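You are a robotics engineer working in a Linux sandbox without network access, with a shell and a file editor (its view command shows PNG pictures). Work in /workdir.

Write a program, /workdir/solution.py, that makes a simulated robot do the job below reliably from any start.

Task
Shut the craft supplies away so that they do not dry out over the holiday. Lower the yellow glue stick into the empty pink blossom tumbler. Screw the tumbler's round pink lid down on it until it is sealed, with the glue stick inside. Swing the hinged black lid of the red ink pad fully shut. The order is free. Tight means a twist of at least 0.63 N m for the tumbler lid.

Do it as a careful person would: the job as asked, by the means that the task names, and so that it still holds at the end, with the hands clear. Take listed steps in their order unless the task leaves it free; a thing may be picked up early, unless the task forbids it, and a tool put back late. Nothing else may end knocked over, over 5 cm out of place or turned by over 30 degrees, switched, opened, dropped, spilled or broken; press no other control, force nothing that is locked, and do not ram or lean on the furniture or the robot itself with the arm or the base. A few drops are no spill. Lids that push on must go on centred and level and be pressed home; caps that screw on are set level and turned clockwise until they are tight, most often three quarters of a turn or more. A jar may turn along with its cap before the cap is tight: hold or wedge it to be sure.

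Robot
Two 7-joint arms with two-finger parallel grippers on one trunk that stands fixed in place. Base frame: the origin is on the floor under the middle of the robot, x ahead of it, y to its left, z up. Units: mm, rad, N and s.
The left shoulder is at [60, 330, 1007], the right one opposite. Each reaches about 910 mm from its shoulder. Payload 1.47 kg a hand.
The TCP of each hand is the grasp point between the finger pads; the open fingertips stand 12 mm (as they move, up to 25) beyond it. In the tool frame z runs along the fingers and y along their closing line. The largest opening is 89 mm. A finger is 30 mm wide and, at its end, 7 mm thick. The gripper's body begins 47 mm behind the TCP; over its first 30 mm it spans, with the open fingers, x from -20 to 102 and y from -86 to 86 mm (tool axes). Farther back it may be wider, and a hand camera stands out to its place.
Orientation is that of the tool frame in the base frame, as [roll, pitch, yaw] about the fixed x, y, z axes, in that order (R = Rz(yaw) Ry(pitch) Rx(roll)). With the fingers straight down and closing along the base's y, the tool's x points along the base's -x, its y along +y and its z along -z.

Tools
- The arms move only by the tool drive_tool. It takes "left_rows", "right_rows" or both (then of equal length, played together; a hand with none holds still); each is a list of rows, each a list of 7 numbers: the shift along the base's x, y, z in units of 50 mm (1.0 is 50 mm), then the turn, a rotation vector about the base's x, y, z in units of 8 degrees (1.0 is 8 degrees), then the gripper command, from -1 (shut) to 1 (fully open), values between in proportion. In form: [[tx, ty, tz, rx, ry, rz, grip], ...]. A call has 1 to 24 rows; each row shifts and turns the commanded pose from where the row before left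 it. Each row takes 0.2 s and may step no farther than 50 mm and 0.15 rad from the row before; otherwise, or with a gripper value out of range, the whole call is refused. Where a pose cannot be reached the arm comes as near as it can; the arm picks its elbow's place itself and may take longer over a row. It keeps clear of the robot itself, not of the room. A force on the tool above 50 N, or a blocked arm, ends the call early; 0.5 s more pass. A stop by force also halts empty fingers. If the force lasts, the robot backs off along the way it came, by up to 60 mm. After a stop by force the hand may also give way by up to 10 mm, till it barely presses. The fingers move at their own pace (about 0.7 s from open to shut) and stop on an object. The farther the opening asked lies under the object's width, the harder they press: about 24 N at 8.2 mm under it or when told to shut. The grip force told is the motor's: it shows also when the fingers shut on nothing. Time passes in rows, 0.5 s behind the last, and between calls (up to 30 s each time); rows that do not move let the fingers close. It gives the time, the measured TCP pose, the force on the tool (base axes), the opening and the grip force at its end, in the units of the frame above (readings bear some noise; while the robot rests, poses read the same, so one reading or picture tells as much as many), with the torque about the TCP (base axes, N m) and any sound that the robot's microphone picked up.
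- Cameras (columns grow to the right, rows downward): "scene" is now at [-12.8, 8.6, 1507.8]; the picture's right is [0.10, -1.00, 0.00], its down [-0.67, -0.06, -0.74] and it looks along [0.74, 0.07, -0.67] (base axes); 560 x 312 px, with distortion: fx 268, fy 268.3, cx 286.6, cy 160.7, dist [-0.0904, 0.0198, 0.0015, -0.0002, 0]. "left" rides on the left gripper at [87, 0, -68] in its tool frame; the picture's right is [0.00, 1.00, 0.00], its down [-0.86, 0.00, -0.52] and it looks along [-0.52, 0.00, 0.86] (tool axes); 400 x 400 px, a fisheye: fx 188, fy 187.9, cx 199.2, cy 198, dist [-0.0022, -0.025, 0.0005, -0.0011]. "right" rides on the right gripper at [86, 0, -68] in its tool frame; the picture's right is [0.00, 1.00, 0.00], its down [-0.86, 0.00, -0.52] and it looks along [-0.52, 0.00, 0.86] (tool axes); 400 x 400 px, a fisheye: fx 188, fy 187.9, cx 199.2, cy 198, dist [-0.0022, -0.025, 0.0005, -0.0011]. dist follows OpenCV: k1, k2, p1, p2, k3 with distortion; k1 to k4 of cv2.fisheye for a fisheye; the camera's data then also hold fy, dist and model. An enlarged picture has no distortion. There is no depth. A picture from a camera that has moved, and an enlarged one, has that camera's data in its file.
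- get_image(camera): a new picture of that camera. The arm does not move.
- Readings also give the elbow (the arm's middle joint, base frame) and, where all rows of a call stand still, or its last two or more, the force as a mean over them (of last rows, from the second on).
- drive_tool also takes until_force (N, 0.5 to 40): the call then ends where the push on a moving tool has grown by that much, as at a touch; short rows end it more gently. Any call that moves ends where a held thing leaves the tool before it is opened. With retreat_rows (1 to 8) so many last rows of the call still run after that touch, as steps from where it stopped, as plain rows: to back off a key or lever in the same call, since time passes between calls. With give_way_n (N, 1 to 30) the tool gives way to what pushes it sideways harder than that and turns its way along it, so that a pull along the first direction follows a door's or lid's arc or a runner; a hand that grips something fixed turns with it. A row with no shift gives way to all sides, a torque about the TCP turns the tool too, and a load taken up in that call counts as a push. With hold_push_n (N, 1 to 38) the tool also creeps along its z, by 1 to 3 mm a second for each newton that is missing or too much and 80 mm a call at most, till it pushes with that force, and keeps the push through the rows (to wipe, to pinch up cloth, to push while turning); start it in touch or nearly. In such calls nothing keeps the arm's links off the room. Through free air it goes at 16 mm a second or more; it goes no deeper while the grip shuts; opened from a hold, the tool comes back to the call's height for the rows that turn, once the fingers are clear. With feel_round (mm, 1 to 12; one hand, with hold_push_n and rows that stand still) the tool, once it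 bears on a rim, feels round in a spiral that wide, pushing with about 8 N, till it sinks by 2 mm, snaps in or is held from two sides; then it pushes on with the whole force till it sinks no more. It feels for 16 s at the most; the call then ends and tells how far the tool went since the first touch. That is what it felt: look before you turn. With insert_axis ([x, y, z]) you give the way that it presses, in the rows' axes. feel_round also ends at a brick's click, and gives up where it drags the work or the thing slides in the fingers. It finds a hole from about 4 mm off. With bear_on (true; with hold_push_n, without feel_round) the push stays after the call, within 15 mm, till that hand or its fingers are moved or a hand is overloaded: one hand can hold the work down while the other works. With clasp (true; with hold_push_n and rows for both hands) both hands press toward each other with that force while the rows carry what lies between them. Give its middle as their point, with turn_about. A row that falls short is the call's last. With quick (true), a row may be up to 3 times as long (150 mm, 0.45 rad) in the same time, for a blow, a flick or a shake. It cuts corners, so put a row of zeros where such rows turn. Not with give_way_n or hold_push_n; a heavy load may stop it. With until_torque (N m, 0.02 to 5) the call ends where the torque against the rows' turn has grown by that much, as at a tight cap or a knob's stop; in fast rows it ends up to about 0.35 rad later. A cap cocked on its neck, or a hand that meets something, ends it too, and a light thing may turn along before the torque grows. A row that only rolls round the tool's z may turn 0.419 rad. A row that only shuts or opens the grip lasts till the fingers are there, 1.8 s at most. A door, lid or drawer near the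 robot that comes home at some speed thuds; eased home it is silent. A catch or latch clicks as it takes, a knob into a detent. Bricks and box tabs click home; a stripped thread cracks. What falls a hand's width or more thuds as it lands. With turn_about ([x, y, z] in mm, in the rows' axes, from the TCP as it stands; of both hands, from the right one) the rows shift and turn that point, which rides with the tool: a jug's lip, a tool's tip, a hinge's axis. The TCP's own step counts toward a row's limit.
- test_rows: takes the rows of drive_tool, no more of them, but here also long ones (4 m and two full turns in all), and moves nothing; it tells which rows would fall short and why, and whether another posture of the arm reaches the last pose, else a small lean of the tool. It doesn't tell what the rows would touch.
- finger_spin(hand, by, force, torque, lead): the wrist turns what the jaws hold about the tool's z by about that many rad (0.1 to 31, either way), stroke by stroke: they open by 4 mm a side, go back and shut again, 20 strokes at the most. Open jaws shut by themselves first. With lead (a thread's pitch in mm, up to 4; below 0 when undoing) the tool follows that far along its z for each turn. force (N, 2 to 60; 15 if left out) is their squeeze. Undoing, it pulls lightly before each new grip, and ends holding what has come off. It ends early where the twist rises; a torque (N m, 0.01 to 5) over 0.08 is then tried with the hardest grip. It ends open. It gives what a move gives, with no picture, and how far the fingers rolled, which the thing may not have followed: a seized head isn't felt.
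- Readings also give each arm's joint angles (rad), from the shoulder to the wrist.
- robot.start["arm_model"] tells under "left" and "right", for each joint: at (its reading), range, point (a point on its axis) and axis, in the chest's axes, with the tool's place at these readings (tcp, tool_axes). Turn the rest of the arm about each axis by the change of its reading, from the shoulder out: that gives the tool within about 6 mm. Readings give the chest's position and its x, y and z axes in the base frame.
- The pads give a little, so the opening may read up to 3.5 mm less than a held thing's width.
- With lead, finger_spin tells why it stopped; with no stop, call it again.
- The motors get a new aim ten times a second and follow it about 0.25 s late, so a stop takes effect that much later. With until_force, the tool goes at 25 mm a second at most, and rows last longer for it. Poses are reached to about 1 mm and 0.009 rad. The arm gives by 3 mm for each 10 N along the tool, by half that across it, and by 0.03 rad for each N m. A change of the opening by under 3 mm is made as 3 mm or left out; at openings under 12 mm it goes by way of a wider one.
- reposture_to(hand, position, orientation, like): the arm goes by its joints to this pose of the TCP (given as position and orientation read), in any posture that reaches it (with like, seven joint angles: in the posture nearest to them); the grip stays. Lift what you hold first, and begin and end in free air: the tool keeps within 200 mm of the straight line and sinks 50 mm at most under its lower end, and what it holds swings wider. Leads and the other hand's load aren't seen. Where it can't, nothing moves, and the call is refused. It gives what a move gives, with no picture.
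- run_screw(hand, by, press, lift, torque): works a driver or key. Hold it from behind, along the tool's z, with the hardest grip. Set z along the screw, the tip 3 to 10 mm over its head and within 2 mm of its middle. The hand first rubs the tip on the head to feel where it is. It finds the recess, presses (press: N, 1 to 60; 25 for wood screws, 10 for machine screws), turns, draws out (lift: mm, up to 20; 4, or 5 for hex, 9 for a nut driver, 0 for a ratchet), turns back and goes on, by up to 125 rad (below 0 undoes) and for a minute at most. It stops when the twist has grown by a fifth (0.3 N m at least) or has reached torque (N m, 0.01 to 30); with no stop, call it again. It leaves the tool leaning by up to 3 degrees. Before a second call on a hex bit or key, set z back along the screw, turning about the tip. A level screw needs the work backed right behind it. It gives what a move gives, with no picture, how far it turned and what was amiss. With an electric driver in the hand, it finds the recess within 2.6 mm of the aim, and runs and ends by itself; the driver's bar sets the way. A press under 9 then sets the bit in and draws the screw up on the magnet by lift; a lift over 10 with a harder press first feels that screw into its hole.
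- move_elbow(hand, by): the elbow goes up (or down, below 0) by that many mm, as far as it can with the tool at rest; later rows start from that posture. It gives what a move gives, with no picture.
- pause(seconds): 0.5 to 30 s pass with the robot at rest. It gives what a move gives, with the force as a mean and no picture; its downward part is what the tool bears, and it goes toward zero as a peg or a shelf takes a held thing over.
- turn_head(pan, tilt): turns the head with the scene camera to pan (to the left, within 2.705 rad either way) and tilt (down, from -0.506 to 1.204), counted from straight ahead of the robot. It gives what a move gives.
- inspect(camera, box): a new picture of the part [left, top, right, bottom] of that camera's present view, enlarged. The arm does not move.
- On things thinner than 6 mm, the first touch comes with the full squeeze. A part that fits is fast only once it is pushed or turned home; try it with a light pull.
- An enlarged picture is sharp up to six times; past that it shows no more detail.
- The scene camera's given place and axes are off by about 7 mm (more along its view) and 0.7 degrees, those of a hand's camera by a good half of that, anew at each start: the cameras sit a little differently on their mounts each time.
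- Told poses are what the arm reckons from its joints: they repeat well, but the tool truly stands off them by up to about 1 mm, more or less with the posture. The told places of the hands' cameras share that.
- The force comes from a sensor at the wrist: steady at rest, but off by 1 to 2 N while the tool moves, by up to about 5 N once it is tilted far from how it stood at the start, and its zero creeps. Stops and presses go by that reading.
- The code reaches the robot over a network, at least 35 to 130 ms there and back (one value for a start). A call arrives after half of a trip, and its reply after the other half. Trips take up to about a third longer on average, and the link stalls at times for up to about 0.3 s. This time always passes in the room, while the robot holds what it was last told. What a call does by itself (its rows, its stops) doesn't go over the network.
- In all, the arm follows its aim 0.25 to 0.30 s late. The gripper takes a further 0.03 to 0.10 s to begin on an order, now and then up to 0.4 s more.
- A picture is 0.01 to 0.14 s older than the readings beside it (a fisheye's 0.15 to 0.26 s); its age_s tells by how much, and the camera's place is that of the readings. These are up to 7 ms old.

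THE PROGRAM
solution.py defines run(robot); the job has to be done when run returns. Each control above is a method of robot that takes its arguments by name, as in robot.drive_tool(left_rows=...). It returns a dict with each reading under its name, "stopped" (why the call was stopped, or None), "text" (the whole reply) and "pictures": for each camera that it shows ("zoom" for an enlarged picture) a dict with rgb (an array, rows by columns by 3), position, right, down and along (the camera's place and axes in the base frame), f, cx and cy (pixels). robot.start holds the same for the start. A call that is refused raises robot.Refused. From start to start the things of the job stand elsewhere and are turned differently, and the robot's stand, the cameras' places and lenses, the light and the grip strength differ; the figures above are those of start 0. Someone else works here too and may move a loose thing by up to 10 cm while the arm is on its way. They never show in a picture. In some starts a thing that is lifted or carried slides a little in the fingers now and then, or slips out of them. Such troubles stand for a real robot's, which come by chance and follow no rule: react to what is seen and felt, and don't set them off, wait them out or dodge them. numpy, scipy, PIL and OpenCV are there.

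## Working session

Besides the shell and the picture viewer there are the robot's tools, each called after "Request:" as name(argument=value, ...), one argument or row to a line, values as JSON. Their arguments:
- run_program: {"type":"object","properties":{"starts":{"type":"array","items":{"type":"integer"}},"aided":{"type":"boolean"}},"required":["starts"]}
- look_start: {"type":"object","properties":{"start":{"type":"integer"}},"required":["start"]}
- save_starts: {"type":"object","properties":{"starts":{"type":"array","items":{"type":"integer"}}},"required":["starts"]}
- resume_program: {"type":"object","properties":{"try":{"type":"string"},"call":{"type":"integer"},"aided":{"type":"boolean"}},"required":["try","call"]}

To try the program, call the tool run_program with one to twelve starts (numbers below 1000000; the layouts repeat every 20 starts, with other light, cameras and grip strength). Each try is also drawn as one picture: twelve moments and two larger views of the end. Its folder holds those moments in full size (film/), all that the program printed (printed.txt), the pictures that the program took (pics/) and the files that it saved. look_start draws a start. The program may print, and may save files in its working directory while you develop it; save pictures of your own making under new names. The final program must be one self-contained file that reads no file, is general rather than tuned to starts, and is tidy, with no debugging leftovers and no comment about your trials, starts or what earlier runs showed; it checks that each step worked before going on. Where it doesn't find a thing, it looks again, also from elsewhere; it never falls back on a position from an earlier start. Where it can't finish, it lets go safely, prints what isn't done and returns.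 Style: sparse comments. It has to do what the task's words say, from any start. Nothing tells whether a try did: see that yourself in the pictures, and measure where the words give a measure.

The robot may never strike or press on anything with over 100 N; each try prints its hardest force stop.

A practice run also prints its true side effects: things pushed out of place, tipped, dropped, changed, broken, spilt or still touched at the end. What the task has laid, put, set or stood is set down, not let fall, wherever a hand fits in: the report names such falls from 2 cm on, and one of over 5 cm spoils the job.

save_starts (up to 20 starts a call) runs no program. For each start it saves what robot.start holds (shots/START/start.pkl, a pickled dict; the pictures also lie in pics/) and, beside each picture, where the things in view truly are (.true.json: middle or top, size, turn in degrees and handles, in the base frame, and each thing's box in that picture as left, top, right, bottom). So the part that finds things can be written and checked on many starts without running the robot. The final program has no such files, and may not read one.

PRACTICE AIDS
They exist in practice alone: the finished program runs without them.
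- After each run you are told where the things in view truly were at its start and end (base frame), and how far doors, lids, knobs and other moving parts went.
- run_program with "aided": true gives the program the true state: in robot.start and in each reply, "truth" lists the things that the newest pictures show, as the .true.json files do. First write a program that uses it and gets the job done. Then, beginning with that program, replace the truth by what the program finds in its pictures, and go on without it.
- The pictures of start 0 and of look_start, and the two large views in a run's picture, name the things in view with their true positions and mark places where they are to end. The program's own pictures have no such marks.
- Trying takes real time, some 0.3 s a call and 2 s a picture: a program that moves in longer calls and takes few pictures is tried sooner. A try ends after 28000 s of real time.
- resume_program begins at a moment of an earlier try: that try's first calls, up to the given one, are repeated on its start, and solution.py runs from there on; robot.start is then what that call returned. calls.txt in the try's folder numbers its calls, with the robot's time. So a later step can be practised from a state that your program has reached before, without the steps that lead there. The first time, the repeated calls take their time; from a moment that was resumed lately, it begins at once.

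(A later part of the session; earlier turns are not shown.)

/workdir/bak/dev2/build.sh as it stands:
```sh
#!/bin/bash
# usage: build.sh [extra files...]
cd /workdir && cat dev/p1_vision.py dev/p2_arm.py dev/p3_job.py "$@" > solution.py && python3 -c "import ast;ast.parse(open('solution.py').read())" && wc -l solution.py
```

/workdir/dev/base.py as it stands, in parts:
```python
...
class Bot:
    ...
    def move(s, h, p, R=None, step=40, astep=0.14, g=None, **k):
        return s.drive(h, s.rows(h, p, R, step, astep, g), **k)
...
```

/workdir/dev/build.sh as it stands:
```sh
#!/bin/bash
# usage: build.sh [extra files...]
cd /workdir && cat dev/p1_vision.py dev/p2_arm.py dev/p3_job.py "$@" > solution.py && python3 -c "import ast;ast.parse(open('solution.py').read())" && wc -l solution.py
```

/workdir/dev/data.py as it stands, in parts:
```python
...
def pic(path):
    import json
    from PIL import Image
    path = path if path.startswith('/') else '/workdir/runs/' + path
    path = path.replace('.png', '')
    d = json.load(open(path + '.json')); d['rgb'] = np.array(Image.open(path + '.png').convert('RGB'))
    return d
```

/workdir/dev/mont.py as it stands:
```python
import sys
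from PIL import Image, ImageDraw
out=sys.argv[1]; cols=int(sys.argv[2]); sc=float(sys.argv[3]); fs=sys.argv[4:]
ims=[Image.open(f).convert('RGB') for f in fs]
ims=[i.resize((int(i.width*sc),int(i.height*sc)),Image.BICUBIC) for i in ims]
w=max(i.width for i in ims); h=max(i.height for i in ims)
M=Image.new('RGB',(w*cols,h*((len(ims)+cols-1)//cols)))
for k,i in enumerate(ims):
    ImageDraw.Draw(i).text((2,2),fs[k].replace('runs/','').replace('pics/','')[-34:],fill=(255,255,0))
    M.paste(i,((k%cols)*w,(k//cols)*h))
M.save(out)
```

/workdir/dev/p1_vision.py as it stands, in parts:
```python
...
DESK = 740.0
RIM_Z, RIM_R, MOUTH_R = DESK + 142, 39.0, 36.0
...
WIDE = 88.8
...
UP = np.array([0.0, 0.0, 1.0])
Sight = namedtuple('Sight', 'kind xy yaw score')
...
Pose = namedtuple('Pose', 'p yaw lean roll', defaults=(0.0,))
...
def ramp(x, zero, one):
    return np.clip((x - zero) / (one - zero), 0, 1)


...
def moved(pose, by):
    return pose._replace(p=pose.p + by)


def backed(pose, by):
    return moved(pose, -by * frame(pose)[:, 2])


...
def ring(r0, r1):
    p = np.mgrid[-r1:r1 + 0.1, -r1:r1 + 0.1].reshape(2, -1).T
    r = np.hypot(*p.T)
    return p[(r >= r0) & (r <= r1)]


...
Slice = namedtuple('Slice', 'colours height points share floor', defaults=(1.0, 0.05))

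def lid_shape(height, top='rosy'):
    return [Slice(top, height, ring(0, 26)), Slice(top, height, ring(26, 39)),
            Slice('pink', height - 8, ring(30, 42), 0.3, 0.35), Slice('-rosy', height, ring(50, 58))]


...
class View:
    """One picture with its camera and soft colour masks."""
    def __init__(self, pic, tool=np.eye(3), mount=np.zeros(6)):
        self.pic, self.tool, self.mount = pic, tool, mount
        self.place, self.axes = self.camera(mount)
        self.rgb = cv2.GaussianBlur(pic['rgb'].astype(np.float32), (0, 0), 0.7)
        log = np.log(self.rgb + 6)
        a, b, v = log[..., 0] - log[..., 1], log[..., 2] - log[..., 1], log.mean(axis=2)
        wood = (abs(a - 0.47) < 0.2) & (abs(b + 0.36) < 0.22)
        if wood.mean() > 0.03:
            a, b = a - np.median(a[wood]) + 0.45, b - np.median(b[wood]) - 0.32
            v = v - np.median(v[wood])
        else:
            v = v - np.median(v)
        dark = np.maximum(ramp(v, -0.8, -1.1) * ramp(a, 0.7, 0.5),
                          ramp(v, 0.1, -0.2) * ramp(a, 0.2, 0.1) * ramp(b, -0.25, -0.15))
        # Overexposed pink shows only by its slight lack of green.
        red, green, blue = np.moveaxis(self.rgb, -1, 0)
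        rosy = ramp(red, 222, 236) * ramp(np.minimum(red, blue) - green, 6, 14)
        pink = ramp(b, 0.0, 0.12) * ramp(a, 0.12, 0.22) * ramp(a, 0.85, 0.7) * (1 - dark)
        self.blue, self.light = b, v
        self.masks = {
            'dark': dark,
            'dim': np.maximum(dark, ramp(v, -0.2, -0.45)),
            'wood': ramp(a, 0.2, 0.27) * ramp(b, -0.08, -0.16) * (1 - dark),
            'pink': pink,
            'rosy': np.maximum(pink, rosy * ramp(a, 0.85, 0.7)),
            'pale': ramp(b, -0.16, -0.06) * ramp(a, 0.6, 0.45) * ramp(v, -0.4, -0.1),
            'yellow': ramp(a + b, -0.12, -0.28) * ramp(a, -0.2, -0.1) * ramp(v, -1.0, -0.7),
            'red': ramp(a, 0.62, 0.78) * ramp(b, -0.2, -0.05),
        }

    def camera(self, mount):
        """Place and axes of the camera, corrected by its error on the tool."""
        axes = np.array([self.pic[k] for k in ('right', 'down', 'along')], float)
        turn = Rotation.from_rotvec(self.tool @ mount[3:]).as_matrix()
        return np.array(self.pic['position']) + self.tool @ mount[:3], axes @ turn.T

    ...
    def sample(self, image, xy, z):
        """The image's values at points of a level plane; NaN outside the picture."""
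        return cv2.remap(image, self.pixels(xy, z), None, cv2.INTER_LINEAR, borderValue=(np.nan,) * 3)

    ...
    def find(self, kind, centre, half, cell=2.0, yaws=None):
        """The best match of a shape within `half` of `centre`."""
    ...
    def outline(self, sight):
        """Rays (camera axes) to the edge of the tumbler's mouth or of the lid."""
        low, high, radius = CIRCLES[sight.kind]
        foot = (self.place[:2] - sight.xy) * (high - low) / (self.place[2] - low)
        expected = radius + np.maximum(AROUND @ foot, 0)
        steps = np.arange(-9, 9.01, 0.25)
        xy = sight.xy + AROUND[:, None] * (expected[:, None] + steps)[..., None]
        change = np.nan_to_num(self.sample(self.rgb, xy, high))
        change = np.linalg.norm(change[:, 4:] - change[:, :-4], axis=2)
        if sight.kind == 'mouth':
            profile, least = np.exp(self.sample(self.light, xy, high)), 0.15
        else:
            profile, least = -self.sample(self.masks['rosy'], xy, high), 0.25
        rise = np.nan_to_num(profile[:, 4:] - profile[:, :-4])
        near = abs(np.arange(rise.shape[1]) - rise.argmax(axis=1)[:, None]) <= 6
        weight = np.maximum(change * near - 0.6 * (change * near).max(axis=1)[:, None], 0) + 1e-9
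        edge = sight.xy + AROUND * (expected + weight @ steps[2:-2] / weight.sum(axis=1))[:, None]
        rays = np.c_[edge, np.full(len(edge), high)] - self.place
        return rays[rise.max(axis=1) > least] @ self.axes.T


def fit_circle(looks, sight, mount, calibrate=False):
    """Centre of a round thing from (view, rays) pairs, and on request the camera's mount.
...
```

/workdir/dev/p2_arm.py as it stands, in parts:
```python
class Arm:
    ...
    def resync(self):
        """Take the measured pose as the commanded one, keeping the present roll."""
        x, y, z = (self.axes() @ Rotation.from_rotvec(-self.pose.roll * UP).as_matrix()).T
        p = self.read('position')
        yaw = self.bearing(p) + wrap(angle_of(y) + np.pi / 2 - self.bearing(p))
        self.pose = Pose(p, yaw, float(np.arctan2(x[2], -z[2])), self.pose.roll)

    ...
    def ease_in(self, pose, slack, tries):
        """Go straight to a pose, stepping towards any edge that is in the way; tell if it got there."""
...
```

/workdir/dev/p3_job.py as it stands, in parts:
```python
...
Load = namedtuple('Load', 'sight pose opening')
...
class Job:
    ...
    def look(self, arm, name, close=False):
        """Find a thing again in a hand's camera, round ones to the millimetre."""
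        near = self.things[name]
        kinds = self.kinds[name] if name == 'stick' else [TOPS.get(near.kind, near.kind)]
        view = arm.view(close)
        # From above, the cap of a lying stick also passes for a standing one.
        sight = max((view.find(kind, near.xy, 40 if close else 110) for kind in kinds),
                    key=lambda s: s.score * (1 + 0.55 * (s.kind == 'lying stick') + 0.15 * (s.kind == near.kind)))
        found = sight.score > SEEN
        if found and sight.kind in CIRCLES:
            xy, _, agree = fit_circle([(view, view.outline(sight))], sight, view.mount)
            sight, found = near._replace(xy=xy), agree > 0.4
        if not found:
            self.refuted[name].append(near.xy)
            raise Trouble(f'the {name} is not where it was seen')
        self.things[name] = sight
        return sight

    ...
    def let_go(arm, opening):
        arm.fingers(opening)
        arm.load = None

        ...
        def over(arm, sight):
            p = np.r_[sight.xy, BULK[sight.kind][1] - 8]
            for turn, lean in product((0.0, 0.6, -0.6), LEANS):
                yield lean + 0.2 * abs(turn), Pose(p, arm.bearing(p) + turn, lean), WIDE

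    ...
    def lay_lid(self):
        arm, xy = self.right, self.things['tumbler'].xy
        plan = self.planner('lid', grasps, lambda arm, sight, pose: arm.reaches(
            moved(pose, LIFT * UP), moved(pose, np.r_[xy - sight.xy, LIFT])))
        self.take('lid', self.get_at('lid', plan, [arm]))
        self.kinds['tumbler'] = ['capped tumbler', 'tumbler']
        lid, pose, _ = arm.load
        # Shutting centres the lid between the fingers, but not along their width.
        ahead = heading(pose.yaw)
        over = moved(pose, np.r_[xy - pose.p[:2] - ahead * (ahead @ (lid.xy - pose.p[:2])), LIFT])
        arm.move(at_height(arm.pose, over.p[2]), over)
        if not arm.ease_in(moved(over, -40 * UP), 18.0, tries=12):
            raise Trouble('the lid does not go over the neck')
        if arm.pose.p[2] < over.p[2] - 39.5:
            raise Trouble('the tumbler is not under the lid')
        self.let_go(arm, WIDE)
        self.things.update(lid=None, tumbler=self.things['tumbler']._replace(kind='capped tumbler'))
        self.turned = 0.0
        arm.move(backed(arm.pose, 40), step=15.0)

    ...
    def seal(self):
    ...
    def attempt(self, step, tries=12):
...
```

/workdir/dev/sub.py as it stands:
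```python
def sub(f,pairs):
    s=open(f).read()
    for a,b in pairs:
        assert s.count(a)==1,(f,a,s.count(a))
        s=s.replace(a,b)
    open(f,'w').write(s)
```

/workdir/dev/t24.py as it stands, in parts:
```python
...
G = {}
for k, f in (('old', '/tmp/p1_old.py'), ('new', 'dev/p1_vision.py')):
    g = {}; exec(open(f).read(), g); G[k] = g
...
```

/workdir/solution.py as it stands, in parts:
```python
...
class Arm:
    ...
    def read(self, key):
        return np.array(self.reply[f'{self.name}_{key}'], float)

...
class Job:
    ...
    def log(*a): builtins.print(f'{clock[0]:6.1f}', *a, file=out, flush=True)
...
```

```bash
cd /workdir && cp bak/final2.py solution.py && cat > dev/laystat.py <<'EOF'
import sys,re,glob
for f in sorted(sum((glob.glob(f'runs/{p}*/log.txt') for p in sys.argv[1:]),[])):
    L=open(f).read().split('\n')
    for i,l in enumerate(L):
        if ' grasp lid ' in l:
            g=re.search(r'\[\s*([-\d.]+)\s+([-\d.]+)\s+([-\d.]+)\s*\] yaw (\S+) lean (\S+)',l); gz=float(g[3])
            out=[]; held=False; rel=None
            for m in L[i+1:i+90]:
                if 'PRINT' in m or 'survey' in m: break
                p=re.search(r"#\d+ r driv \d+ (\{.*\})? ?\[([^\]]*)\].* F \[([^\]]*)\].* w ([\d.]+) ([\d.]+)",m)
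                if not p: continue
                z=float(p[2].split(',')[2])
                if float(p[5])>10: held=True
                elif held: break
                if held and p[1] and z>850: out.append(round(z-(gz+162-40),1))
            errs=[re.search(r'err=(\[.*\])',x) for x in L[:i] if 'close tumbler' in x][-1:]+[re.search(r'err=(\[.*\])',L[i-1])]
            print(f[5:-8],'lean',g[5],'left',out,[e[1] for e in errs if e])
EOF
python3 dev/laystat.py 03[3-9] 04
```

```text
038_start14 lean 0.00 left [] ['[0.3 0.1]', '[-0.1 -0.3]']
038_start14 lean 0.00 left [] ['[ 0.5 -0.1]', '[-0.2 -0.4]']
038_start14 lean 0.00 left [] ['[0.4 0.9]', '[-0.3 -0.2]']
038_start14 lean 0.00 left [] ['[1.  0.4]', '[-0.2 -0.3]']
038_start14 lean 0.00 left [] ['[0.9 0.5]', '[0.5 0.3]']
038_start14 lean 0.00 left [] ['[0.7 0.7]', '[ 0.6 -0.4]']
038_start18 lean 0.00 left [] ['[-0.4 -0.6]', '[-0.9 -0.1]']
038_start18 lean 0.00 left [] ['[-0.8  0.2]', '[-0.9  0.1]']
038_start18 lean 0.00 left [13.6] ['[-0.3 -0.7]', '[-0.7 -0.7]']
038_start18 lean 0.00 left [13.6] ['[-0.3 -0. ]', '[-0.8 -0. ]']
038_start19 lean 0.00 left [] ['[-0.2 -1. ]', '[-1.3 -1.1]']
038_start19 lean 0.00 left [] ['[-0.6 -0.8]', '[-1.4 -1.3]']
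038_start19 lean 0.00 left [] ['[-1.  -0.9]', '[-1.6 -0.1]']
038_start19 lean 0.00 left [] ['[-0.9 -1.2]', '[-1.7 -0.3]']
038_start19 lean 0.00 left [10.7] ['[-0.8 -0.9]', '[-0.8 -0. ]']
038_start19 lean 0.00 left [10.7] ['[-0.8 -1.2]', '[-1.   0.2]']
038_start3 lean 0.00 left [] ['[-0.2  0.6]', '[-0.7  0.4]']
038_start3 lean 0.00 left [] ['[-0.4  1. ]', '[-0.3  0.3]']
038_start3 lean 0.00 left [11.1] ['[-0.8  0.8]', '[0.2 0.8]']
038_start3 lean 0.00 left [11.1] ['[-0.5  0. ]', '[0.4 0.7]']
038_start5 lean 0.00 left [] ['[-0.6 -0.4]', '[-0.4  0.2]']
038_start5 lean 0.00 left [] ['[-0.5  0.6]', '[-0.1  0.4]']
038_start5 lean 0.00 left [10.5] ['[-1.3 -0.8]', '[-0.6  0.6]']
038_start5 lean 0.00 left [10.5] ['[-1.4 -0.7]', '[-0.4  0.6]']
038_start7 lean 0.00 left [] ['[ 0.2 -0.3]', '[-0.5  0. ]']
038_start7 lean 0.00 left [] ['[ 0.3 -0.1]', '[-0.4  0.5]']
038_start7 lean 0.00 left [21.0, 21.0, 21.1, 20.8, 21.0, 20.9, 21.0, 20.8, 21.0, 20.8, 20.8, 20.8] ['[0.  0.1]', '[-2.2  0.6]']
038_start7 lean 0.00 left [21.0, 21.0, 21.1, 20.8, 21.0, 20.9, 21.0, 20.8, 21.0, 20.8, 20.8, 20.8] ['[ 0.2 -0.4]', '[-2.1  0.6]']
038_start7 lean 0.00 left [21.4, 21.2, 21.3, 21.3, 21.5, 21.5, 21.3, 21.4, 21.3, 21.5, 21.2] ['[0.  0.3]', '[-1.6  0.2]']
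038_start7 lean 0.00 left [21.4, 21.2, 21.3, 21.3, 21.5, 21.5, 21.3, 21.4, 21.3, 21.5, 21.2, 21.2] ['[-0.1 -0.5]', '[-1.7 -0.1]']
038_start7 lean 0.00 left [21.6, 21.7, 21.6, 21.6, 21.4, 21.6, 21.6, 21.5, 21.6, 21.4, 21.5, 21.6] ['[-0.2 -0.6]', '[-1.4  0.2]']
038_start7 lean 0.00 left [21.6, 21.7, 21.6, 21.6, 21.4, 21.6, 21.6, 21.5, 21.6, 21.4, 21.5, 21.6] ['[0.3 0. ]', '[-1.3  0.4]']
038_start7 lean 0.00 left [20.8, 20.8, 20.8, 20.8, 20.9, 20.8, 20.9, 20.8, 20.7, 20.8, 20.8, 20.8] ['[-0.1 -0.3]', '[-1.8  0.1]']
038_start7 lean 0.00 left [20.8, 20.8, 20.8, 20.8, 20.9, 20.8, 20.9, 20.8, 20.7, 20.8, 20.8, 20.8] ['[-0.2 -1.3]', '[-1.5 -0.1]']
039_start1 lean 0.05 left [11.5] ['[0.2 0.1]', '[ 1.4 -0.1]']
039_start10 lean 0.00 left [11.6] ['[-0.7 -0.4]', '[-0.6 -0.8]']
039_start14 lean 0.00 left [11.7] ['[0.6 0.6]', '[0.8 0.3]']
039_start19 lean 0.00 left [11.5] ['[-1.4 -0.8]', '[-1.4 -0.9]']
039_start5 lean 0.00 left [10.7] ['[-0.5  0.3]', '[-0.8  0.4]']
039_start8 lean 0.05 left [11.4] ['[ 0.3 -0.2]', '[-0.1 -0. ]']
040_start300 lean 0.10 left [11.0] ['[-0.1  0.3]', '[ 0.2 -0.1]']
040_start302 lean 0.00 left [10.9] ['[-0.8  0.5]', '[-0.6  0.2]']
040_start303 lean 0.00 left [10.6] ['[-0.5 -0.1]', '[-1.  -0.1]']
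040_start304 lean 0.00 left [11.4] ['[ 0.9 -0.1]', '[ 0.  -1.3]']
040_start306 lean 0.00 left [10.5] ['[ 0.2 -0.4]', '[-0.4 -0.5]']
040_start307 lean 0.00 left [20.4, 10.8] ['[0.5 0.9]', '[-0.3  0.5]']
040_start311 lean 0.10 left [10.8] ['[-0.5 -0.5]', '[ 0.2 -0.2]']
040_start312 lean 0.00 left [20.4, 11.7] ['[ 0.1 -0.5]', '[-0.7 -1. ]']
040_start313 lean 0.00 left [11.5] ['[ 0.2 -1.2]', '[-0.8 -0.6]']
040_start314 lean 0.00 left [11.4] ['[-0. -1.]', '[-1.2 -0.6]']
040_start317 lean 0.00 left [11.5] ['[-0.4  0.4]', '[0.3 0.8]']
040_start318 lean 0.00 left [11.8] ['[ 0.3 -0.8]', '[-0.4 -0.8]']
041_start1011 lean 0.10 left [10.5] ['[-1.1  1.2]', '[-0.2  1.8]']
041_start1014 lean 0.00 left [10.9] ['[-0.4  0.6]', '[0.  0.2]']
041_start1035 lean 0.00 left [20.7, 20.9, 11.2] ['[-0.5 -0.4]', '[-0.5 -0.3]']
041_start1036 lean 0.00 left [10.8] ['[ 0.2 -0. ]', '[-0.5  0.2]']
041_start1057 lean 0.80 left [15.2] ['[0.7 0.1]', '[0.1 0. ]']
041_start1109 lean 0.00 left [10.6] ['[-1.  -0.5]', '[-1.  -0.1]']
041_start1110 lean 0.00 left [] ['[ 0.9 -0.1]', '[ 1.4 -0.2]']
041_start1110 lean 0.00 left [14.9] ['[0.7 0. ]', '[ 1.4 -0.7]']
041_start1121 lean 0.05 left [11.1] ['[0.5 0. ]', '[ 0.8 -0.3]']
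041_start1138 lean 0.00 left [25.0, 26.6, 26.5, 16.6] ['[-0.7 -1.6]', '[-0.4 -0.3]']
041_start311 lean 0.10 left [20.9, 10.8] ['[-0.1 -0.4]', '[-0.7 -0.8]']
043_start2084 lean 0.00 left [10.9] ['[ 0.1 -0.2]', '[-0.7 -1.1]']
043_start2168 lean 0.05 left [11.1] ['[-0.6  0.1]', '[-0.4  0.3]']
045_start2084 lean 0.00 left [19.9, 10.7] ['[-1.2 -2.1]', '[-0.4 -0.6]']
047_start2231 lean 0.10 left [11.5] ['[ 0.4 -0.7]', '[ 0.8 -0.8]']
047_start2315 lean 0.00 left [11.6] ['[0.3 0.2]', '[-0.5  0.2]']
```

```bash
cd /workdir && cat dev/data.py | head -40; cat > dev/t27.py <<'EOF'
import glob,numpy as np,cv2
from PIL import Image
rows=[]
for f in glob.glob('shots/*/pics/*right.png')+glob.glob('runs/04[0-9]*/pics/000_right.png')+glob.glob('runs/03[9]*/pics/000_right.png'):
    im=np.array(Image.open(f).convert('RGB')).astype(float)
    body=im[345:385,150:250].reshape(-1,3)
    l=np.log(im+6); a=l[...,0]-l[...,1]; b=l[...,2]-l[...,1]
    wood=(abs(a-0.5)<0.22)&(abs(b+0.36)<0.22)
    rows.append((np.median(im[wood],axis=0) if wood.any() else np.zeros(3),np.median(body,axis=0),f))
rows.sort(key=lambda r:-r[1].sum())
print(len(rows))
for r in rows[:16]+rows[len(rows)//2:len(rows)//2+1]+rows[-4:]: print(r[0],r[1],r[2])
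EOF
python3 dev/t27.py
```

```text
import pickle, glob, numpy as np
def recs():
    out = {}
    for f in sorted(glob.glob('/workdir/runs/009_*/rec.pkl') + glob.glob('/workdir/runs/010_*/rec.pkl')):
        s = int(f.split('start')[1].split('/')[0]); d = pickle.load(open(f, 'rb'))
        out[s] = {e['tag']: e for e in d['log']}; out[s]['start'] = d['start']
    return dict(sorted(out.items()))
def pic(path):
    import json
    from PIL import Image
    path = path if path.startswith('/') else '/workdir/runs/' + path
    path = path.replace('.png', '')
    d = json.load(open(path + '.json')); d['rgb'] = np.array(Image.open(path + '.png').convert('RGB'))
    return d
224
[227. 138.  95.] [254. 254. 255.] runs/049_start2628/pics/000_right.png
[204. 132.  95.] [254. 254. 255.] runs/042_start2021/pics/000_right.png
[179. 112.  80.] [224. 254. 255.] shots/1113/pics/000_right.png
[193. 117.  77.] [204. 253. 254.] shots/15/pics/000_right.png
[162.  99.  70.] [208. 243. 255.] runs/049_start2521/pics/000_right.png
[195. 119.  78.] [197. 252. 254.] shots/1036/pics/000_right.png
[195. 119.  78.] [197. 252. 254.] runs/041_start1036/pics/000_right.png
[162. 100.  67.] [202. 239. 254.] runs/041_start311/pics/000_right.png
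[162. 100.  67.] [202. 239. 254.] runs/040_start311/pics/000_right.png
[161.  99.  72.] [199. 235. 253.] shots/1040/pics/000_right.png
[168. 105.  69.] [196. 238. 253.] runs/042_start2105/pics/000_right.png
[199. 115.  76.] [199. 232. 254.] shots/1109/pics/000_right.png
[199. 115.  76.] [199. 232. 254.] runs/041_start1109/pics/000_right.png
[167.  99.  69.] [198. 227. 255.] runs/046_start2336/pics/000_right.png
[182. 110.  73.] [199. 226. 254.] shots/1135/pics/000_right.png
[190. 121.  76.] [178. 243. 254.] shots/1057/pics/000_right.png
[128.  76.  52.] [159. 185. 226.] shots/1077/pics/000_right.png
[134.  82.  52.] [120. 135. 162.] shots/1063/pics/000_right.png
[116.  67.  44.] [113.  129.  162.5] shots/1017/pics/000_right.png
[92. 58. 39.] [ 95. 109. 132.] shots/1014/pics/000_right.png
[92. 58. 39.] [ 95. 109. 132.] runs/041_start1014/pics/000_right.png
```

```bash
cd /workdir && cat > dev/t28.py <<'EOF'
import sys; sys.path.insert(0,'dev')
exec(open('dev/p1_vision.py').read())
from data import pic
from PIL import Image
np.set_printoptions(precision=2,suppress=True,linewidth=200)
out=[]
for n in ('240_right','273_right','247_zoom','259_right'):
    v=View(pic('049_start2628/pics/'+n)); s=v.find('lid',np.array([700.,-100]),110)
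    print(n,s, fit_circle([(v,v.outline(s))],s,v.mount)[::2])
    g=np.moveaxis(np.mgrid[-70:70:0.5,-70:70:0.5],0,-1)+[700,-100]
    row=[np.nan_to_num(v.sample(v.rgb,g,DESK+20))]+[np.nan_to_num(v.sample(v.masks[k],g,DESK+20))[...,None].repeat(3,2)*255 for k in ('rosy','pink','pale','wood')]
    out.append(np.hstack(row))
    print(v.sample(v.rgb,np.array([[[700.,-100-r] for r in (0,20,30,36,38,40,42,44,46,50)]]),DESK+20)[0].astype(int).tolist())
Image.fromarray(np.vstack(out).astype(np.uint8)).resize((1050,840)).save('pics/t28.png')
EOF
python3 dev/t28.py
```

```text
240_right Sight(kind='lid', xy=array([ 708., -110.]), yaw=0.0, score=0.05919327214360237) (array([ 701.52, -104.05]), np.float64(0.6111111111111112))
[[254, 254, 254], [254, 248, 254], [253, 238, 251], [254, 231, 253], [253, 222, 252], [246, 197, 242], [249, 203, 246], [254, 228, 252], [251, 223, 227], [224, 135, 104]]
273_right Sight(kind='lid', xy=array([590.,  10.]), yaw=0.0, score=0.025689363479614258) (array([589.77,  -9.7 ]), np.float64(0.07777777777777778))
[[254, 254, 254], [254, 254, 254], [251, 252, 252], [251, 238, 250], [239, 207, 238], [242, 210, 242], [253, 236, 250], [252, 226, 224], [240, 176, 155], [250, 151, 108]]
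247_zoom Sight(kind='lid', xy=array([702., -86.]), yaw=0.0, score=0.02190433070063591) (array([702.84, -98.7 ]), np.float64(0.23333333333333334))
[[254, 254, 254], [254, 253, 253], [253, 253, 252], [254, 252, 253], [254, 246, 254], [253, 235, 252], [227, 190, 217], [205, 164, 191], [240, 228, 235], [244, 211, 186]]
259_right Sight(kind='lid', xy=array([700., -98.]), yaw=0.0, score=0.5160194039344788) (array([ 700.8 , -103.36]), np.float64(0.9666666666666667))
[[253, 239, 253], [253, 239, 254], [252, 232, 252], [252, 229, 252], [247, 217, 246], [243, 207, 241], [249, 218, 246], [253, 233, 248], [250, 219, 221], [219, 139, 109]]
```

View /workdir/pics/t28.png

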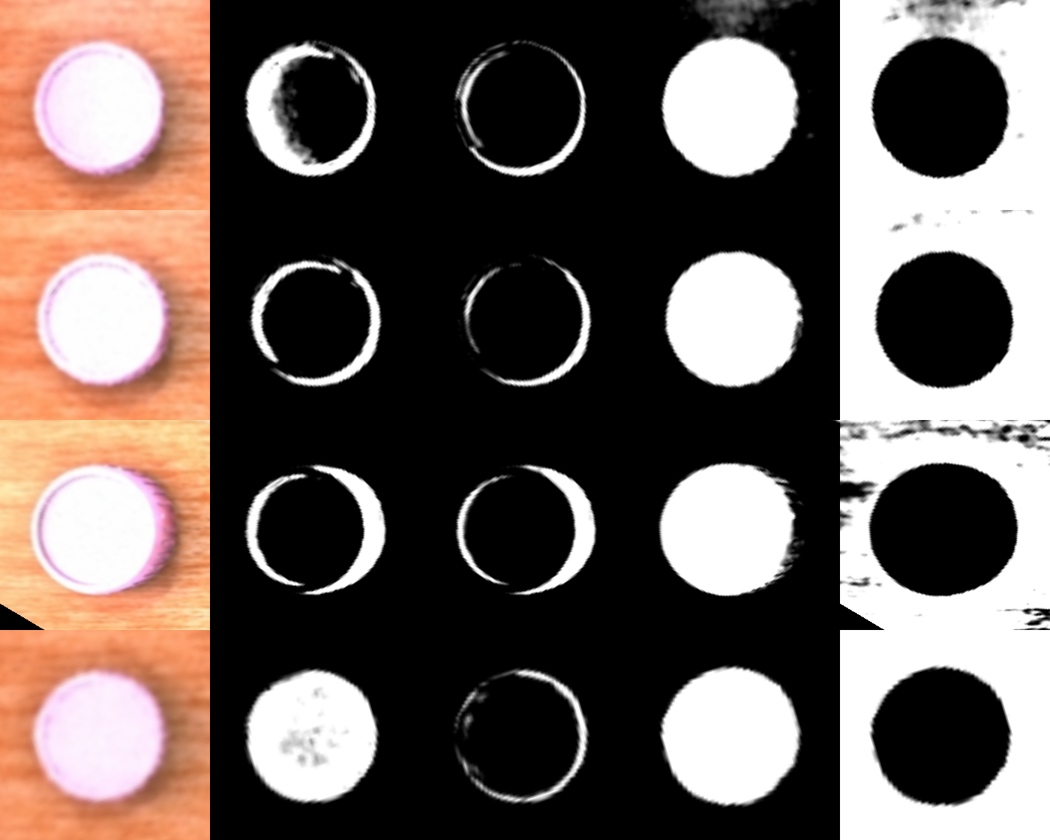

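```bash
cd /workdir && cat > /tmp/e.py <<'EOF'
import sys; sys.path.insert(0,'/workdir/dev')
from sub import sub
sub('/workdir/dev/p1_vision.py', [
("""def lid_shape(height, top='rosy'):
    return [Slice(top, height, ring(0, 26)), Slice(top, height, ring(26, 39)),
            Slice('pink', height - 8, ring(30, 42), 0.3, 0.35), Slice('-rosy', height, ring(50, 58))]
""", """def lid_shape(height, top='rosy glare'):
    return [Slice(top, height, ring(0, 26)), Slice(top, height, ring(26, 39)),
            Slice('rosy', height, ring(33, 43), 0.3), Slice('pink', height - 8, ring(30, 42), 0.3, 0.45),
            Slice('-rosy', height, ring(50, 58))]
"""),
("""            'pale': ramp(b,""", """            'glare': ramp(np.minimum(red, blue), 238, 248),
            'pale': ramp(b,"""),
("""            profile, least = -self.sample(self.masks['rosy'], xy, high), 0.25
""", """            profile, least = -self.sample(np.maximum(self.masks['rosy'], 0.6 * self.masks['glare']), xy, high), 0.2
"""),
])
sub('/workdir/dev/p3_job.py', [("-40 * UP), 18.0, tries=12)", "-40 * UP), 14.0, tries=6)")])
EOF
python3 /tmp/e.py && cat > dev/t29.py <<'EOF'
import sys,glob,re,os; sys.path.insert(0,'dev')
import numpy as np
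from multiprocessing import Pool
from data import pic
old,new={},{}
exec(open('bak/dev6/p1_vision.py').read(),old); exec(open('dev/p1_vision.py').read(),new)
np.set_printoptions(precision=1,suppress=True)
def one(f):
    p=pic(os.path.abspath(f)); pos=np.array(p['position']); al=np.array(p['along'])
    if pos[2]>1200 or al[2]>-0.5: return []
    res=[]
    for kind,z in (('lid',760),('cap',890)):
        c=(pos+al*(z-pos[2])/al[2])[:2]
        if pos[2]<z+60: continue
        r=[]
        for m in (old,new):
            v=m['View'](p); s=v.find(kind,c,70)
            if s.score>0.25:
                try: xy,_,ag=m['fit_circle']([(v,v.outline(s))],s,v.mount)
                except Exception: xy,ag=s.xy,0
            else: xy,ag=s.xy,0
            r.append((s.score,ag,xy))
        res.append((f,kind,r))
    return res
fs=[f for d in sys.argv[1:] for f in sorted(glob.glob(f'runs/{d}*/pics/*_right.png')+glob.glob(f'runs/{d}*/pics/*_zoom.png')) if '000_' not in f]
with Pool(os.cpu_count()) as P: R=sum(P.map(one,fs,chunksize=8),[])
both=[]
for f,kind,(o,n) in R:
    a,b=o[1]>0.4,n[1]>0.4
    if a and b: both.append((np.linalg.norm(o[2]-n[2]),n[0]-o[0],n[1]-o[1]))
    if a!=b or (a and (np.linalg.norm(o[2]-n[2])>0.6 or n[1]<o[1]-0.12)): print(f[5:-4].replace('/pics',''),kind,'old %.2f %.2f'%o[:2],o[2],'new %.2f %.2f'%n[:2],n[2])
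both=np.array(both); print(len(fs),len(both),np.percentile(both,[1,50,99],axis=0).round(2).tolist())
EOF
nproc; time OMP_NUM_THREADS=1 python3 dev/t29.py 040 041 042 046 049
```

```text
2
040_start311/204_zoom cap old 0.94 0.54 [650.1 -29.9] new 0.94 0.47 [652.  -28.9]
041_start311/161_zoom cap old 0.35 0.42 [667.  -62.4] new 0.96 0.34 [667.6 -62.5]
049_start2628/240_right lid old 0.04 0.00 [ 696.9 -114.6] new 0.44 0.92 [ 701.3 -103.9]
049_start2628/273_right lid old 0.01 0.00 [704.7 -94.3] new 0.63 0.90 [ 702.9 -101.5]
049_start2628/309_zoom lid old 0.02 0.00 [ 704.1 -113.8] new 0.66 0.93 [ 697.2 -103.6]
049_start2628/329_right lid old 0.01 0.00 [716.  -88.2] new 0.47 0.88 [ 700.8 -103.2]
049_start2628/342_right lid old 0.01 0.00 [683.  -98.8] new 0.60 0.88 [ 704.1 -101.3]
049_start2628/361_right lid old 0.01 0.00 [690.3 -84.2] new 0.45 0.68 [ 700.7 -103.2]
049_start2628/376_right lid old 0.07 0.00 [ 703.4 -110. ] new 0.45 0.88 [ 698.2 -103. ]
049_start2628/411_right lid old 0.01 0.00 [707.2 -96.5] new 0.54 0.93 [ 702.1 -102.7]
049_start2628/429_right lid old 0.00 0.00 [698.  -82.2] new 0.32 0.66 [ 700.7 -103.1]
1392 248 [[0.0, 0.0, -0.04], [0.0, 0.0, 0.0], [0.12, 0.22, 0.03]]
real	0m45.953s
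user	1m24.637s
sys	0m4.556s
```

```bash
cd /workdir && cat > dev/t30.py <<'EOF'
import sys,os; sys.path.insert(0,'dev')
import numpy as np, cv2
from data import pic
from PIL import Image
old,new={},{}
exec(open('bak/dev6/p1_vision.py').read(),old); exec(open('dev/p1_vision.py').read(),new)
out=[]
for a in sys.argv[1:]:
    n,x,y=a.split(','); c=np.array([float(x),float(y)]); row=[]
    for m in (old,new):
        v=m['View'](pic(n)); s=v.find('cap',c,40); rays=v.outline(s); xy,_,ag=m['fit_circle']([(v,rays)],s,v.mount)
        print(n,'%.2f %.2f'%(s.score,ag),xy.round(1),len(rays))
        g=np.moveaxis(np.mgrid[-60:60:0.33,-60:60:0.33],0,-1)+c
        im=np.nan_to_num(v.sample(v.rgb,g,892.)).astype(np.uint8).copy()
        d=rays@v.axes; p=v.place[:2]+d[:,:2]*((892-v.place[2])/d[:,2:])
        for q in (p-c+60)/0.33: cv2.circle(im,(int(q[1]),int(q[0])),2,(0,140,0),-1)
        row.append(im)
    row.append((np.nan_to_num(v.sample(np.maximum(v.masks['rosy'],0.6*v.masks['glare']),g,892.))[...,None].repeat(3,2)*255).astype(np.uint8))
    out.append(np.hstack(row))
Image.fromarray(np.vstack(out)).save('pics/t30.png')
EOF
python3 dev/t30.py 041_start311/pics/161_zoom,667,-62 040_start311/pics/204_zoom,651,-30; grep -E "cap score|capped" runs/041_start311/log.txt | cut -c1-150
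```

```text
041_start311/pics/161_zoom 0.35 0.22 [671.7 -61. ] 75
041_start311/pics/161_zoom 0.95 0.38 [667.1 -62.4] 78
040_start311/pics/204_zoom 0.94 0.66 [650.  -29.9] 89
040_start311/pics/204_zoom 0.94 0.64 [650.  -29.9] 90
 226.1    fit cap score 0.90 agree 0.78 [659.8 -62.4]
 226.1 look right high capped tumbler [659.8 -62.4] s=0.90 err=[-0.2 -0.4]
 228.5    fit cap score 0.34 agree 0.46 [662.7 -61.4]
 228.5 look right close capped tumbler [662.7 -61.4] s=0.90 err=[2.7 0.6]
 327.0 survey capped tumbler [648. -68.] s=0.78 err=[-11.  -7.] | None | None | shut pad [724. 192.] s=0.97 yaw=0 err=[-12.  -7.] skew [0. 0.] padlid 
```

View /workdir/pics/t30.png

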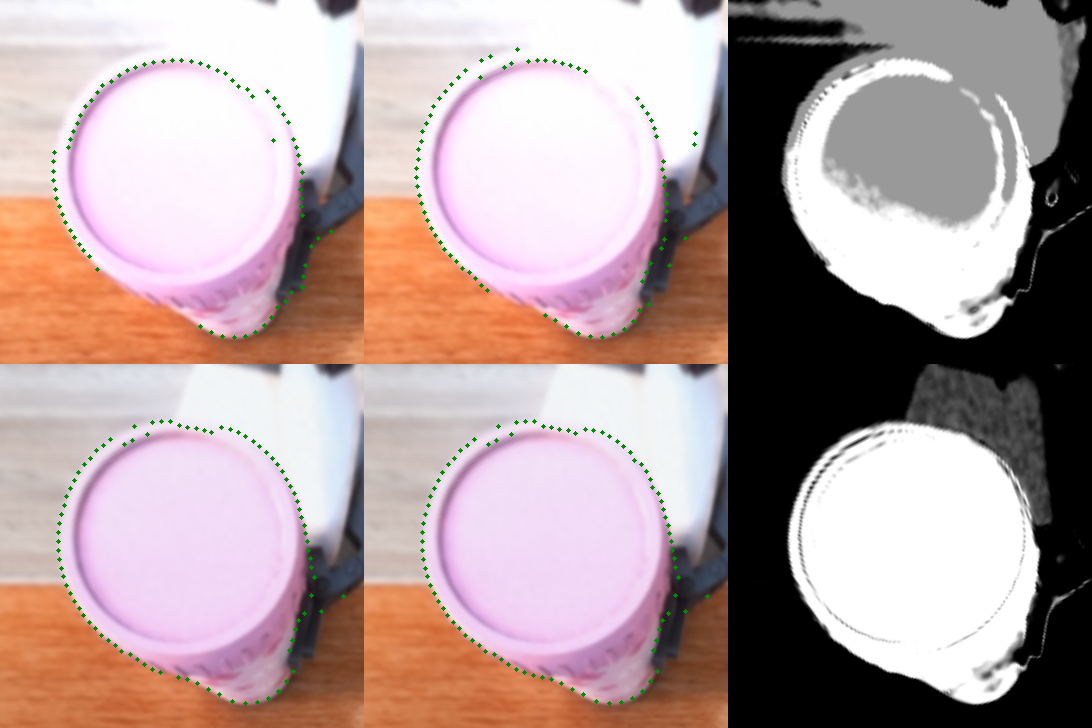

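```bash
cd /workdir && cat > /tmp/e.py <<'EOF'
import sys; sys.path.insert(0,'/workdir/dev')
from sub import sub
sub('/workdir/dev/p3_job.py', [("near._replace(xy=xy), agree > 0.4", "near._replace(xy=xy), agree > (0.25 if sight.kind == 'cap' else 0.4)")])
EOF
python3 /tmp/e.py && python3 dev/mont.py pics/m49c.png 5 0.62 runs/049_start2628/pics/{033_left,037_zoom,039_zoom,042_zoom,048_zoom,050_left,054_zoom,056_zoom,059_zoom,064_zoom,068_left,072_zoom,076_zoom,079_zoom,080_zoom}.png
```

```text
(no output)
```

View /workdir/pics/m49c.png

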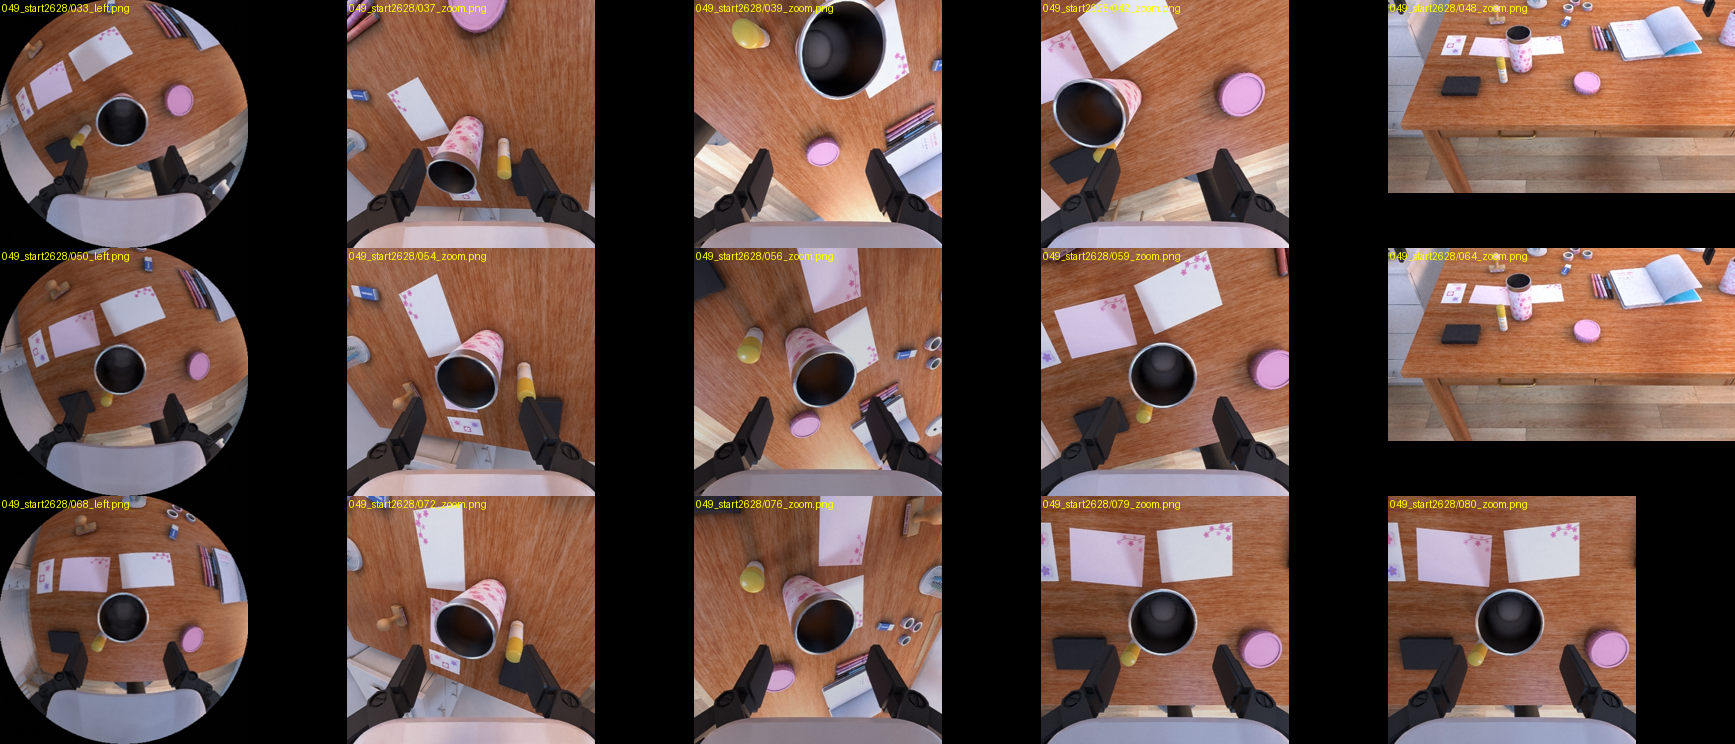

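```bash
cd /workdir && cat > dev/t31.py <<'EOF'
import sys; sys.path.insert(0,'dev')
exec(open('dev/p1_vision.py').read())
from data import pic
from PIL import Image
np.set_printoptions(precision=2,suppress=True,linewidth=200)
cam=np.array([[0,1,0],[-0.857,0,-0.515],[-0.515,0,0.857]])
out=[]
for names,hi in ((('054','056','059'),'050_left'),(('072','076','079'),'068_left')):
    v=View(pic('049_start2628/pics/'+hi)); s0=v.find('mouth',np.array([800.,100]),110); c=fit_circle([(v,v.outline(s0))],s0,v.mount)[0]; print(hi,s0.score,c)
    looks=[];row=[]
    for n in names:
        p=pic(f'049_start2628/pics/{n}_zoom'); ax=np.array([p[k] for k in ('right','down','along')])
        v=View(p,ax.T@cam); s=v.find('mouth',c,30); r=v.outline(s); looks.append((v,r)); print(n,s.xy,round(s.score,2),len(r),fit_circle([(v,r)],s,v.mount)[::2])
        g=np.moveaxis(np.mgrid[-55:55:0.36,-55:55:0.36],0,-1)+c
        im=np.nan_to_num(v.sample(v.rgb,g,RIM_Z)).astype(np.uint8).copy()
        d=r@v.axes; q=v.place[:2]+d[:,:2]*((RIM_Z-v.place[2])/d[:,2:])
        for u in (q-c+55)/0.36: cv2.circle(im,(int(u[1]),int(u[0])),1,(0,255,0),-1)
        row.append(im)
    out.append(np.hstack(row)); print(fit_circle(looks,s,np.zeros(6),True))
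Image.fromarray(np.vstack(out)).save('pics/t31.png')
EOF
python3 dev/t31.py; grep -h -B1 "mount " runs/04*/log.txt runs/039*/log.txt | grep -o "agree [0-9.]*" | sort | awk '{printf "%s ",$2}'
```

```text
050_left 1.0 [783.85 114.81]
054 [783.85 118.81] 1.0 90 (array([784.02, 118.36]), np.float64(0.7888888888888889))
056 [787.85 110.81] 1.0 90 (array([789.63, 110.77]), np.float64(1.0))
059 [783.85 114.81] 1.0 90 (array([784.45, 115.81]), np.float64(1.0))
(array([789.68, 116.3 ]), array([12.29,  1.95, -9.05,  0.  , -0.  ,  0.05]), np.float64(0.2777777777777778))
068_left 1.0 [784.25 113.39]
072 [784.25 119.39] 1.0 90 (array([784.54, 118.97]), np.float64(0.7222222222222222))
076 [788.25 111.39] 1.0 90 (array([790.38, 111.95]), np.float64(0.9777777777777777))
079 [784.25 111.39] 1.0 90 (array([784.89, 113.28]), np.float64(0.9555555555555556))
(array([788.55, 116.6 ]), array([  8.55,  -3.74, -10.63,  -0.  ,   0.02,  -0.  ]), np.float64(0.7222222222222222))
0.64 0.68 0.72 0.73 0.73 0.78 0.79 0.79 0.81 0.83 0.83 0.83 0.84 0.86 0.86 0.86 0.87 0.87 0.88 0.88 0.89 0.89 0.90 0.91 0.91 0.91 0.92 0.92 0.92 0.93 0.94 0.98 0.99 0.99 1.00 1.00 
```

View /workdir/pics/t31.png

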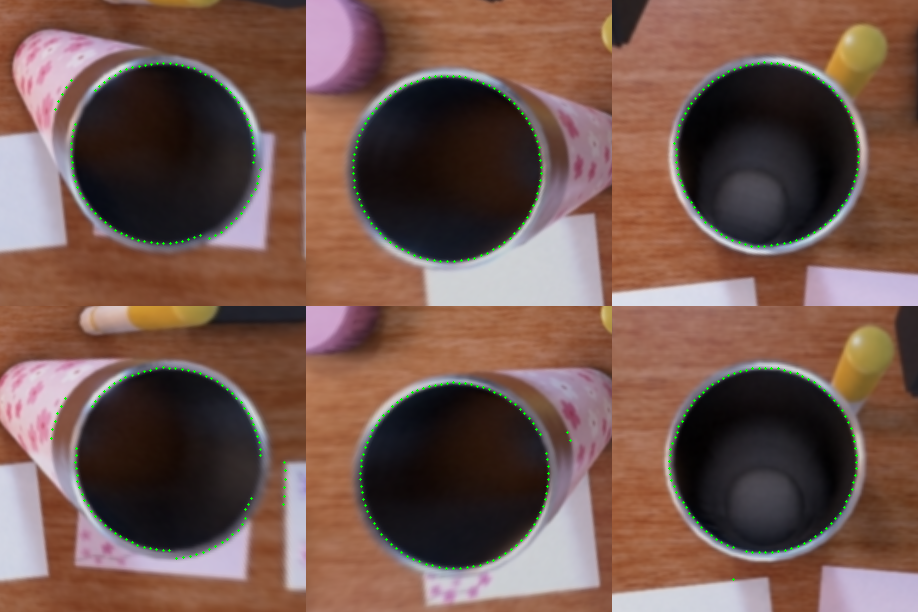

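```bash
cd /workdir && grep -h " mount " runs/0[2-4]*/log.txt | sed -E 's/.*\[(.*)\]/\1/' | awk '{printf "%.0f\n", sqrt($1*$1+$2*$2+$3*$3)}' | sort -n | uniq -c | tr '\n' ';'; echo; cat > dev/m8.py <<'EOF'

def MAIN(robot):
    """Resumed with the lid in the right hand above the tumbler: run the rest of lay_lid, then seal."""
    robot.start['pictures'].update(robot.get_image(camera='scene')['pictures'])
    job = Job(robot); arm = job.right
    job.left.pose = job.left.ready
    arm.opening = 0.0; arm.pose = Pose(np.zeros(3), 0, 0); arm.resync(); over = arm.pose
    arm.load = Load(Sight('lid', np.array([700., -151]), 0, 1), over._replace(p=np.array([700.3, -151.4, 758.0])), WIDE)
    job.kinds['tumbler'] = ['capped tumbler', 'tumbler']
    ok = arm.ease_in(moved(over, -40 * UP), 14.0, tries=6)
    r = robot.get_image(camera='right')
    print('eased', ok, [(t['name'], t.get('centre'), t.get('tilt')) for t in r['truth'] if t['name'] in ('blossom tumbler', 'tumbler lid')])
    if ok:
        job.let_go(arm, WIDE); arm.move(backed(arm.pose, 40), step=15.0)
    print(job.attempt(job.seal), job.attempt(job.clear_hands))
EOF
dev/build.sh dev/trace.py dev/m8.py
```

```text
      6 1;     10 2;     15 3;      9 4;     12 5;      8 6;     10 7;     12 8;      6 9;      4 10;      1 13;
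1147 solution.py
```

Request:
resume_program(
  try="049_start2542",
  call=99,
  aided=true,
)

```text
start 2542: the program ran to its end; ended at 314 s after 79 calls; force stops 0; side effects: none; picture: runs/053_start2542/film.png
truly, at the start (base frame, mm): glue stick middle [720.0, 120.0, 788.0], turned -90.0 degrees; tumbler top [740.0, 0.0, 744.0], turned -90.0 degrees; blossom tumbler middle [740.0, 0.0, 811.0], turned -90.0 degrees; ink pad lid middle [734.0, 250.0, 784.0], turned to 100.6 degrees (shut 0.0, open 180.0)
truly, at the end (base frame, mm): tumbler top [644.0, -30.0, 744.0], turned -90.0 degrees; blossom tumbler middle [644.0, -30.0, 811.0], turned -90.0 degrees; ink pad lid middle [686.0, 250.0, 755.0], turned to -0.0 degrees (shut 0.0, open 180.0); ink pad middle [687.0, 250.0, 747.0], turned -90.0 degrees; tumbler lid middle [644.0, -30.0, 880.0], turned -80.0 degrees; lilac puffy sticker middle [865.0, 308.0, 741.0], turned -90.0 degrees; rose puffy sticker middle [895.0, 332.0, 741.0], turned -90.0 degrees; brown gel pen tip middle [871.0, -246.0, 746.0], slid to -0.0 (shut 0.0, open 4.0); sticker sheet middle [900.0, 320.0, 740.0], turned -90.0 degrees
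truly, parts that move: ink pad lid turns from 0 (shut) to 180 (open) degrees: 100.6 at the start, -0 to 100.6 on the way, -0 at the end; left desk drawer slides from 0 (shut) to 330 (open) mm: 0 at the start, 0 to 0 on the way, 0 at the end; brown gel pen tip slides from 0 (shut) to 4 (open) mm: -0 at the start, -0 to -0 on the way, -0 at the end
eased True [('blossom tumbler', [645.0, -30.0, 811.0], 0), ('tumbler lid', [646.0, -30.0, 884.0], 0)]
seal: the tumbler is not where it was seen
The lid took 339 degrees and 0.97 N m.
True True
```

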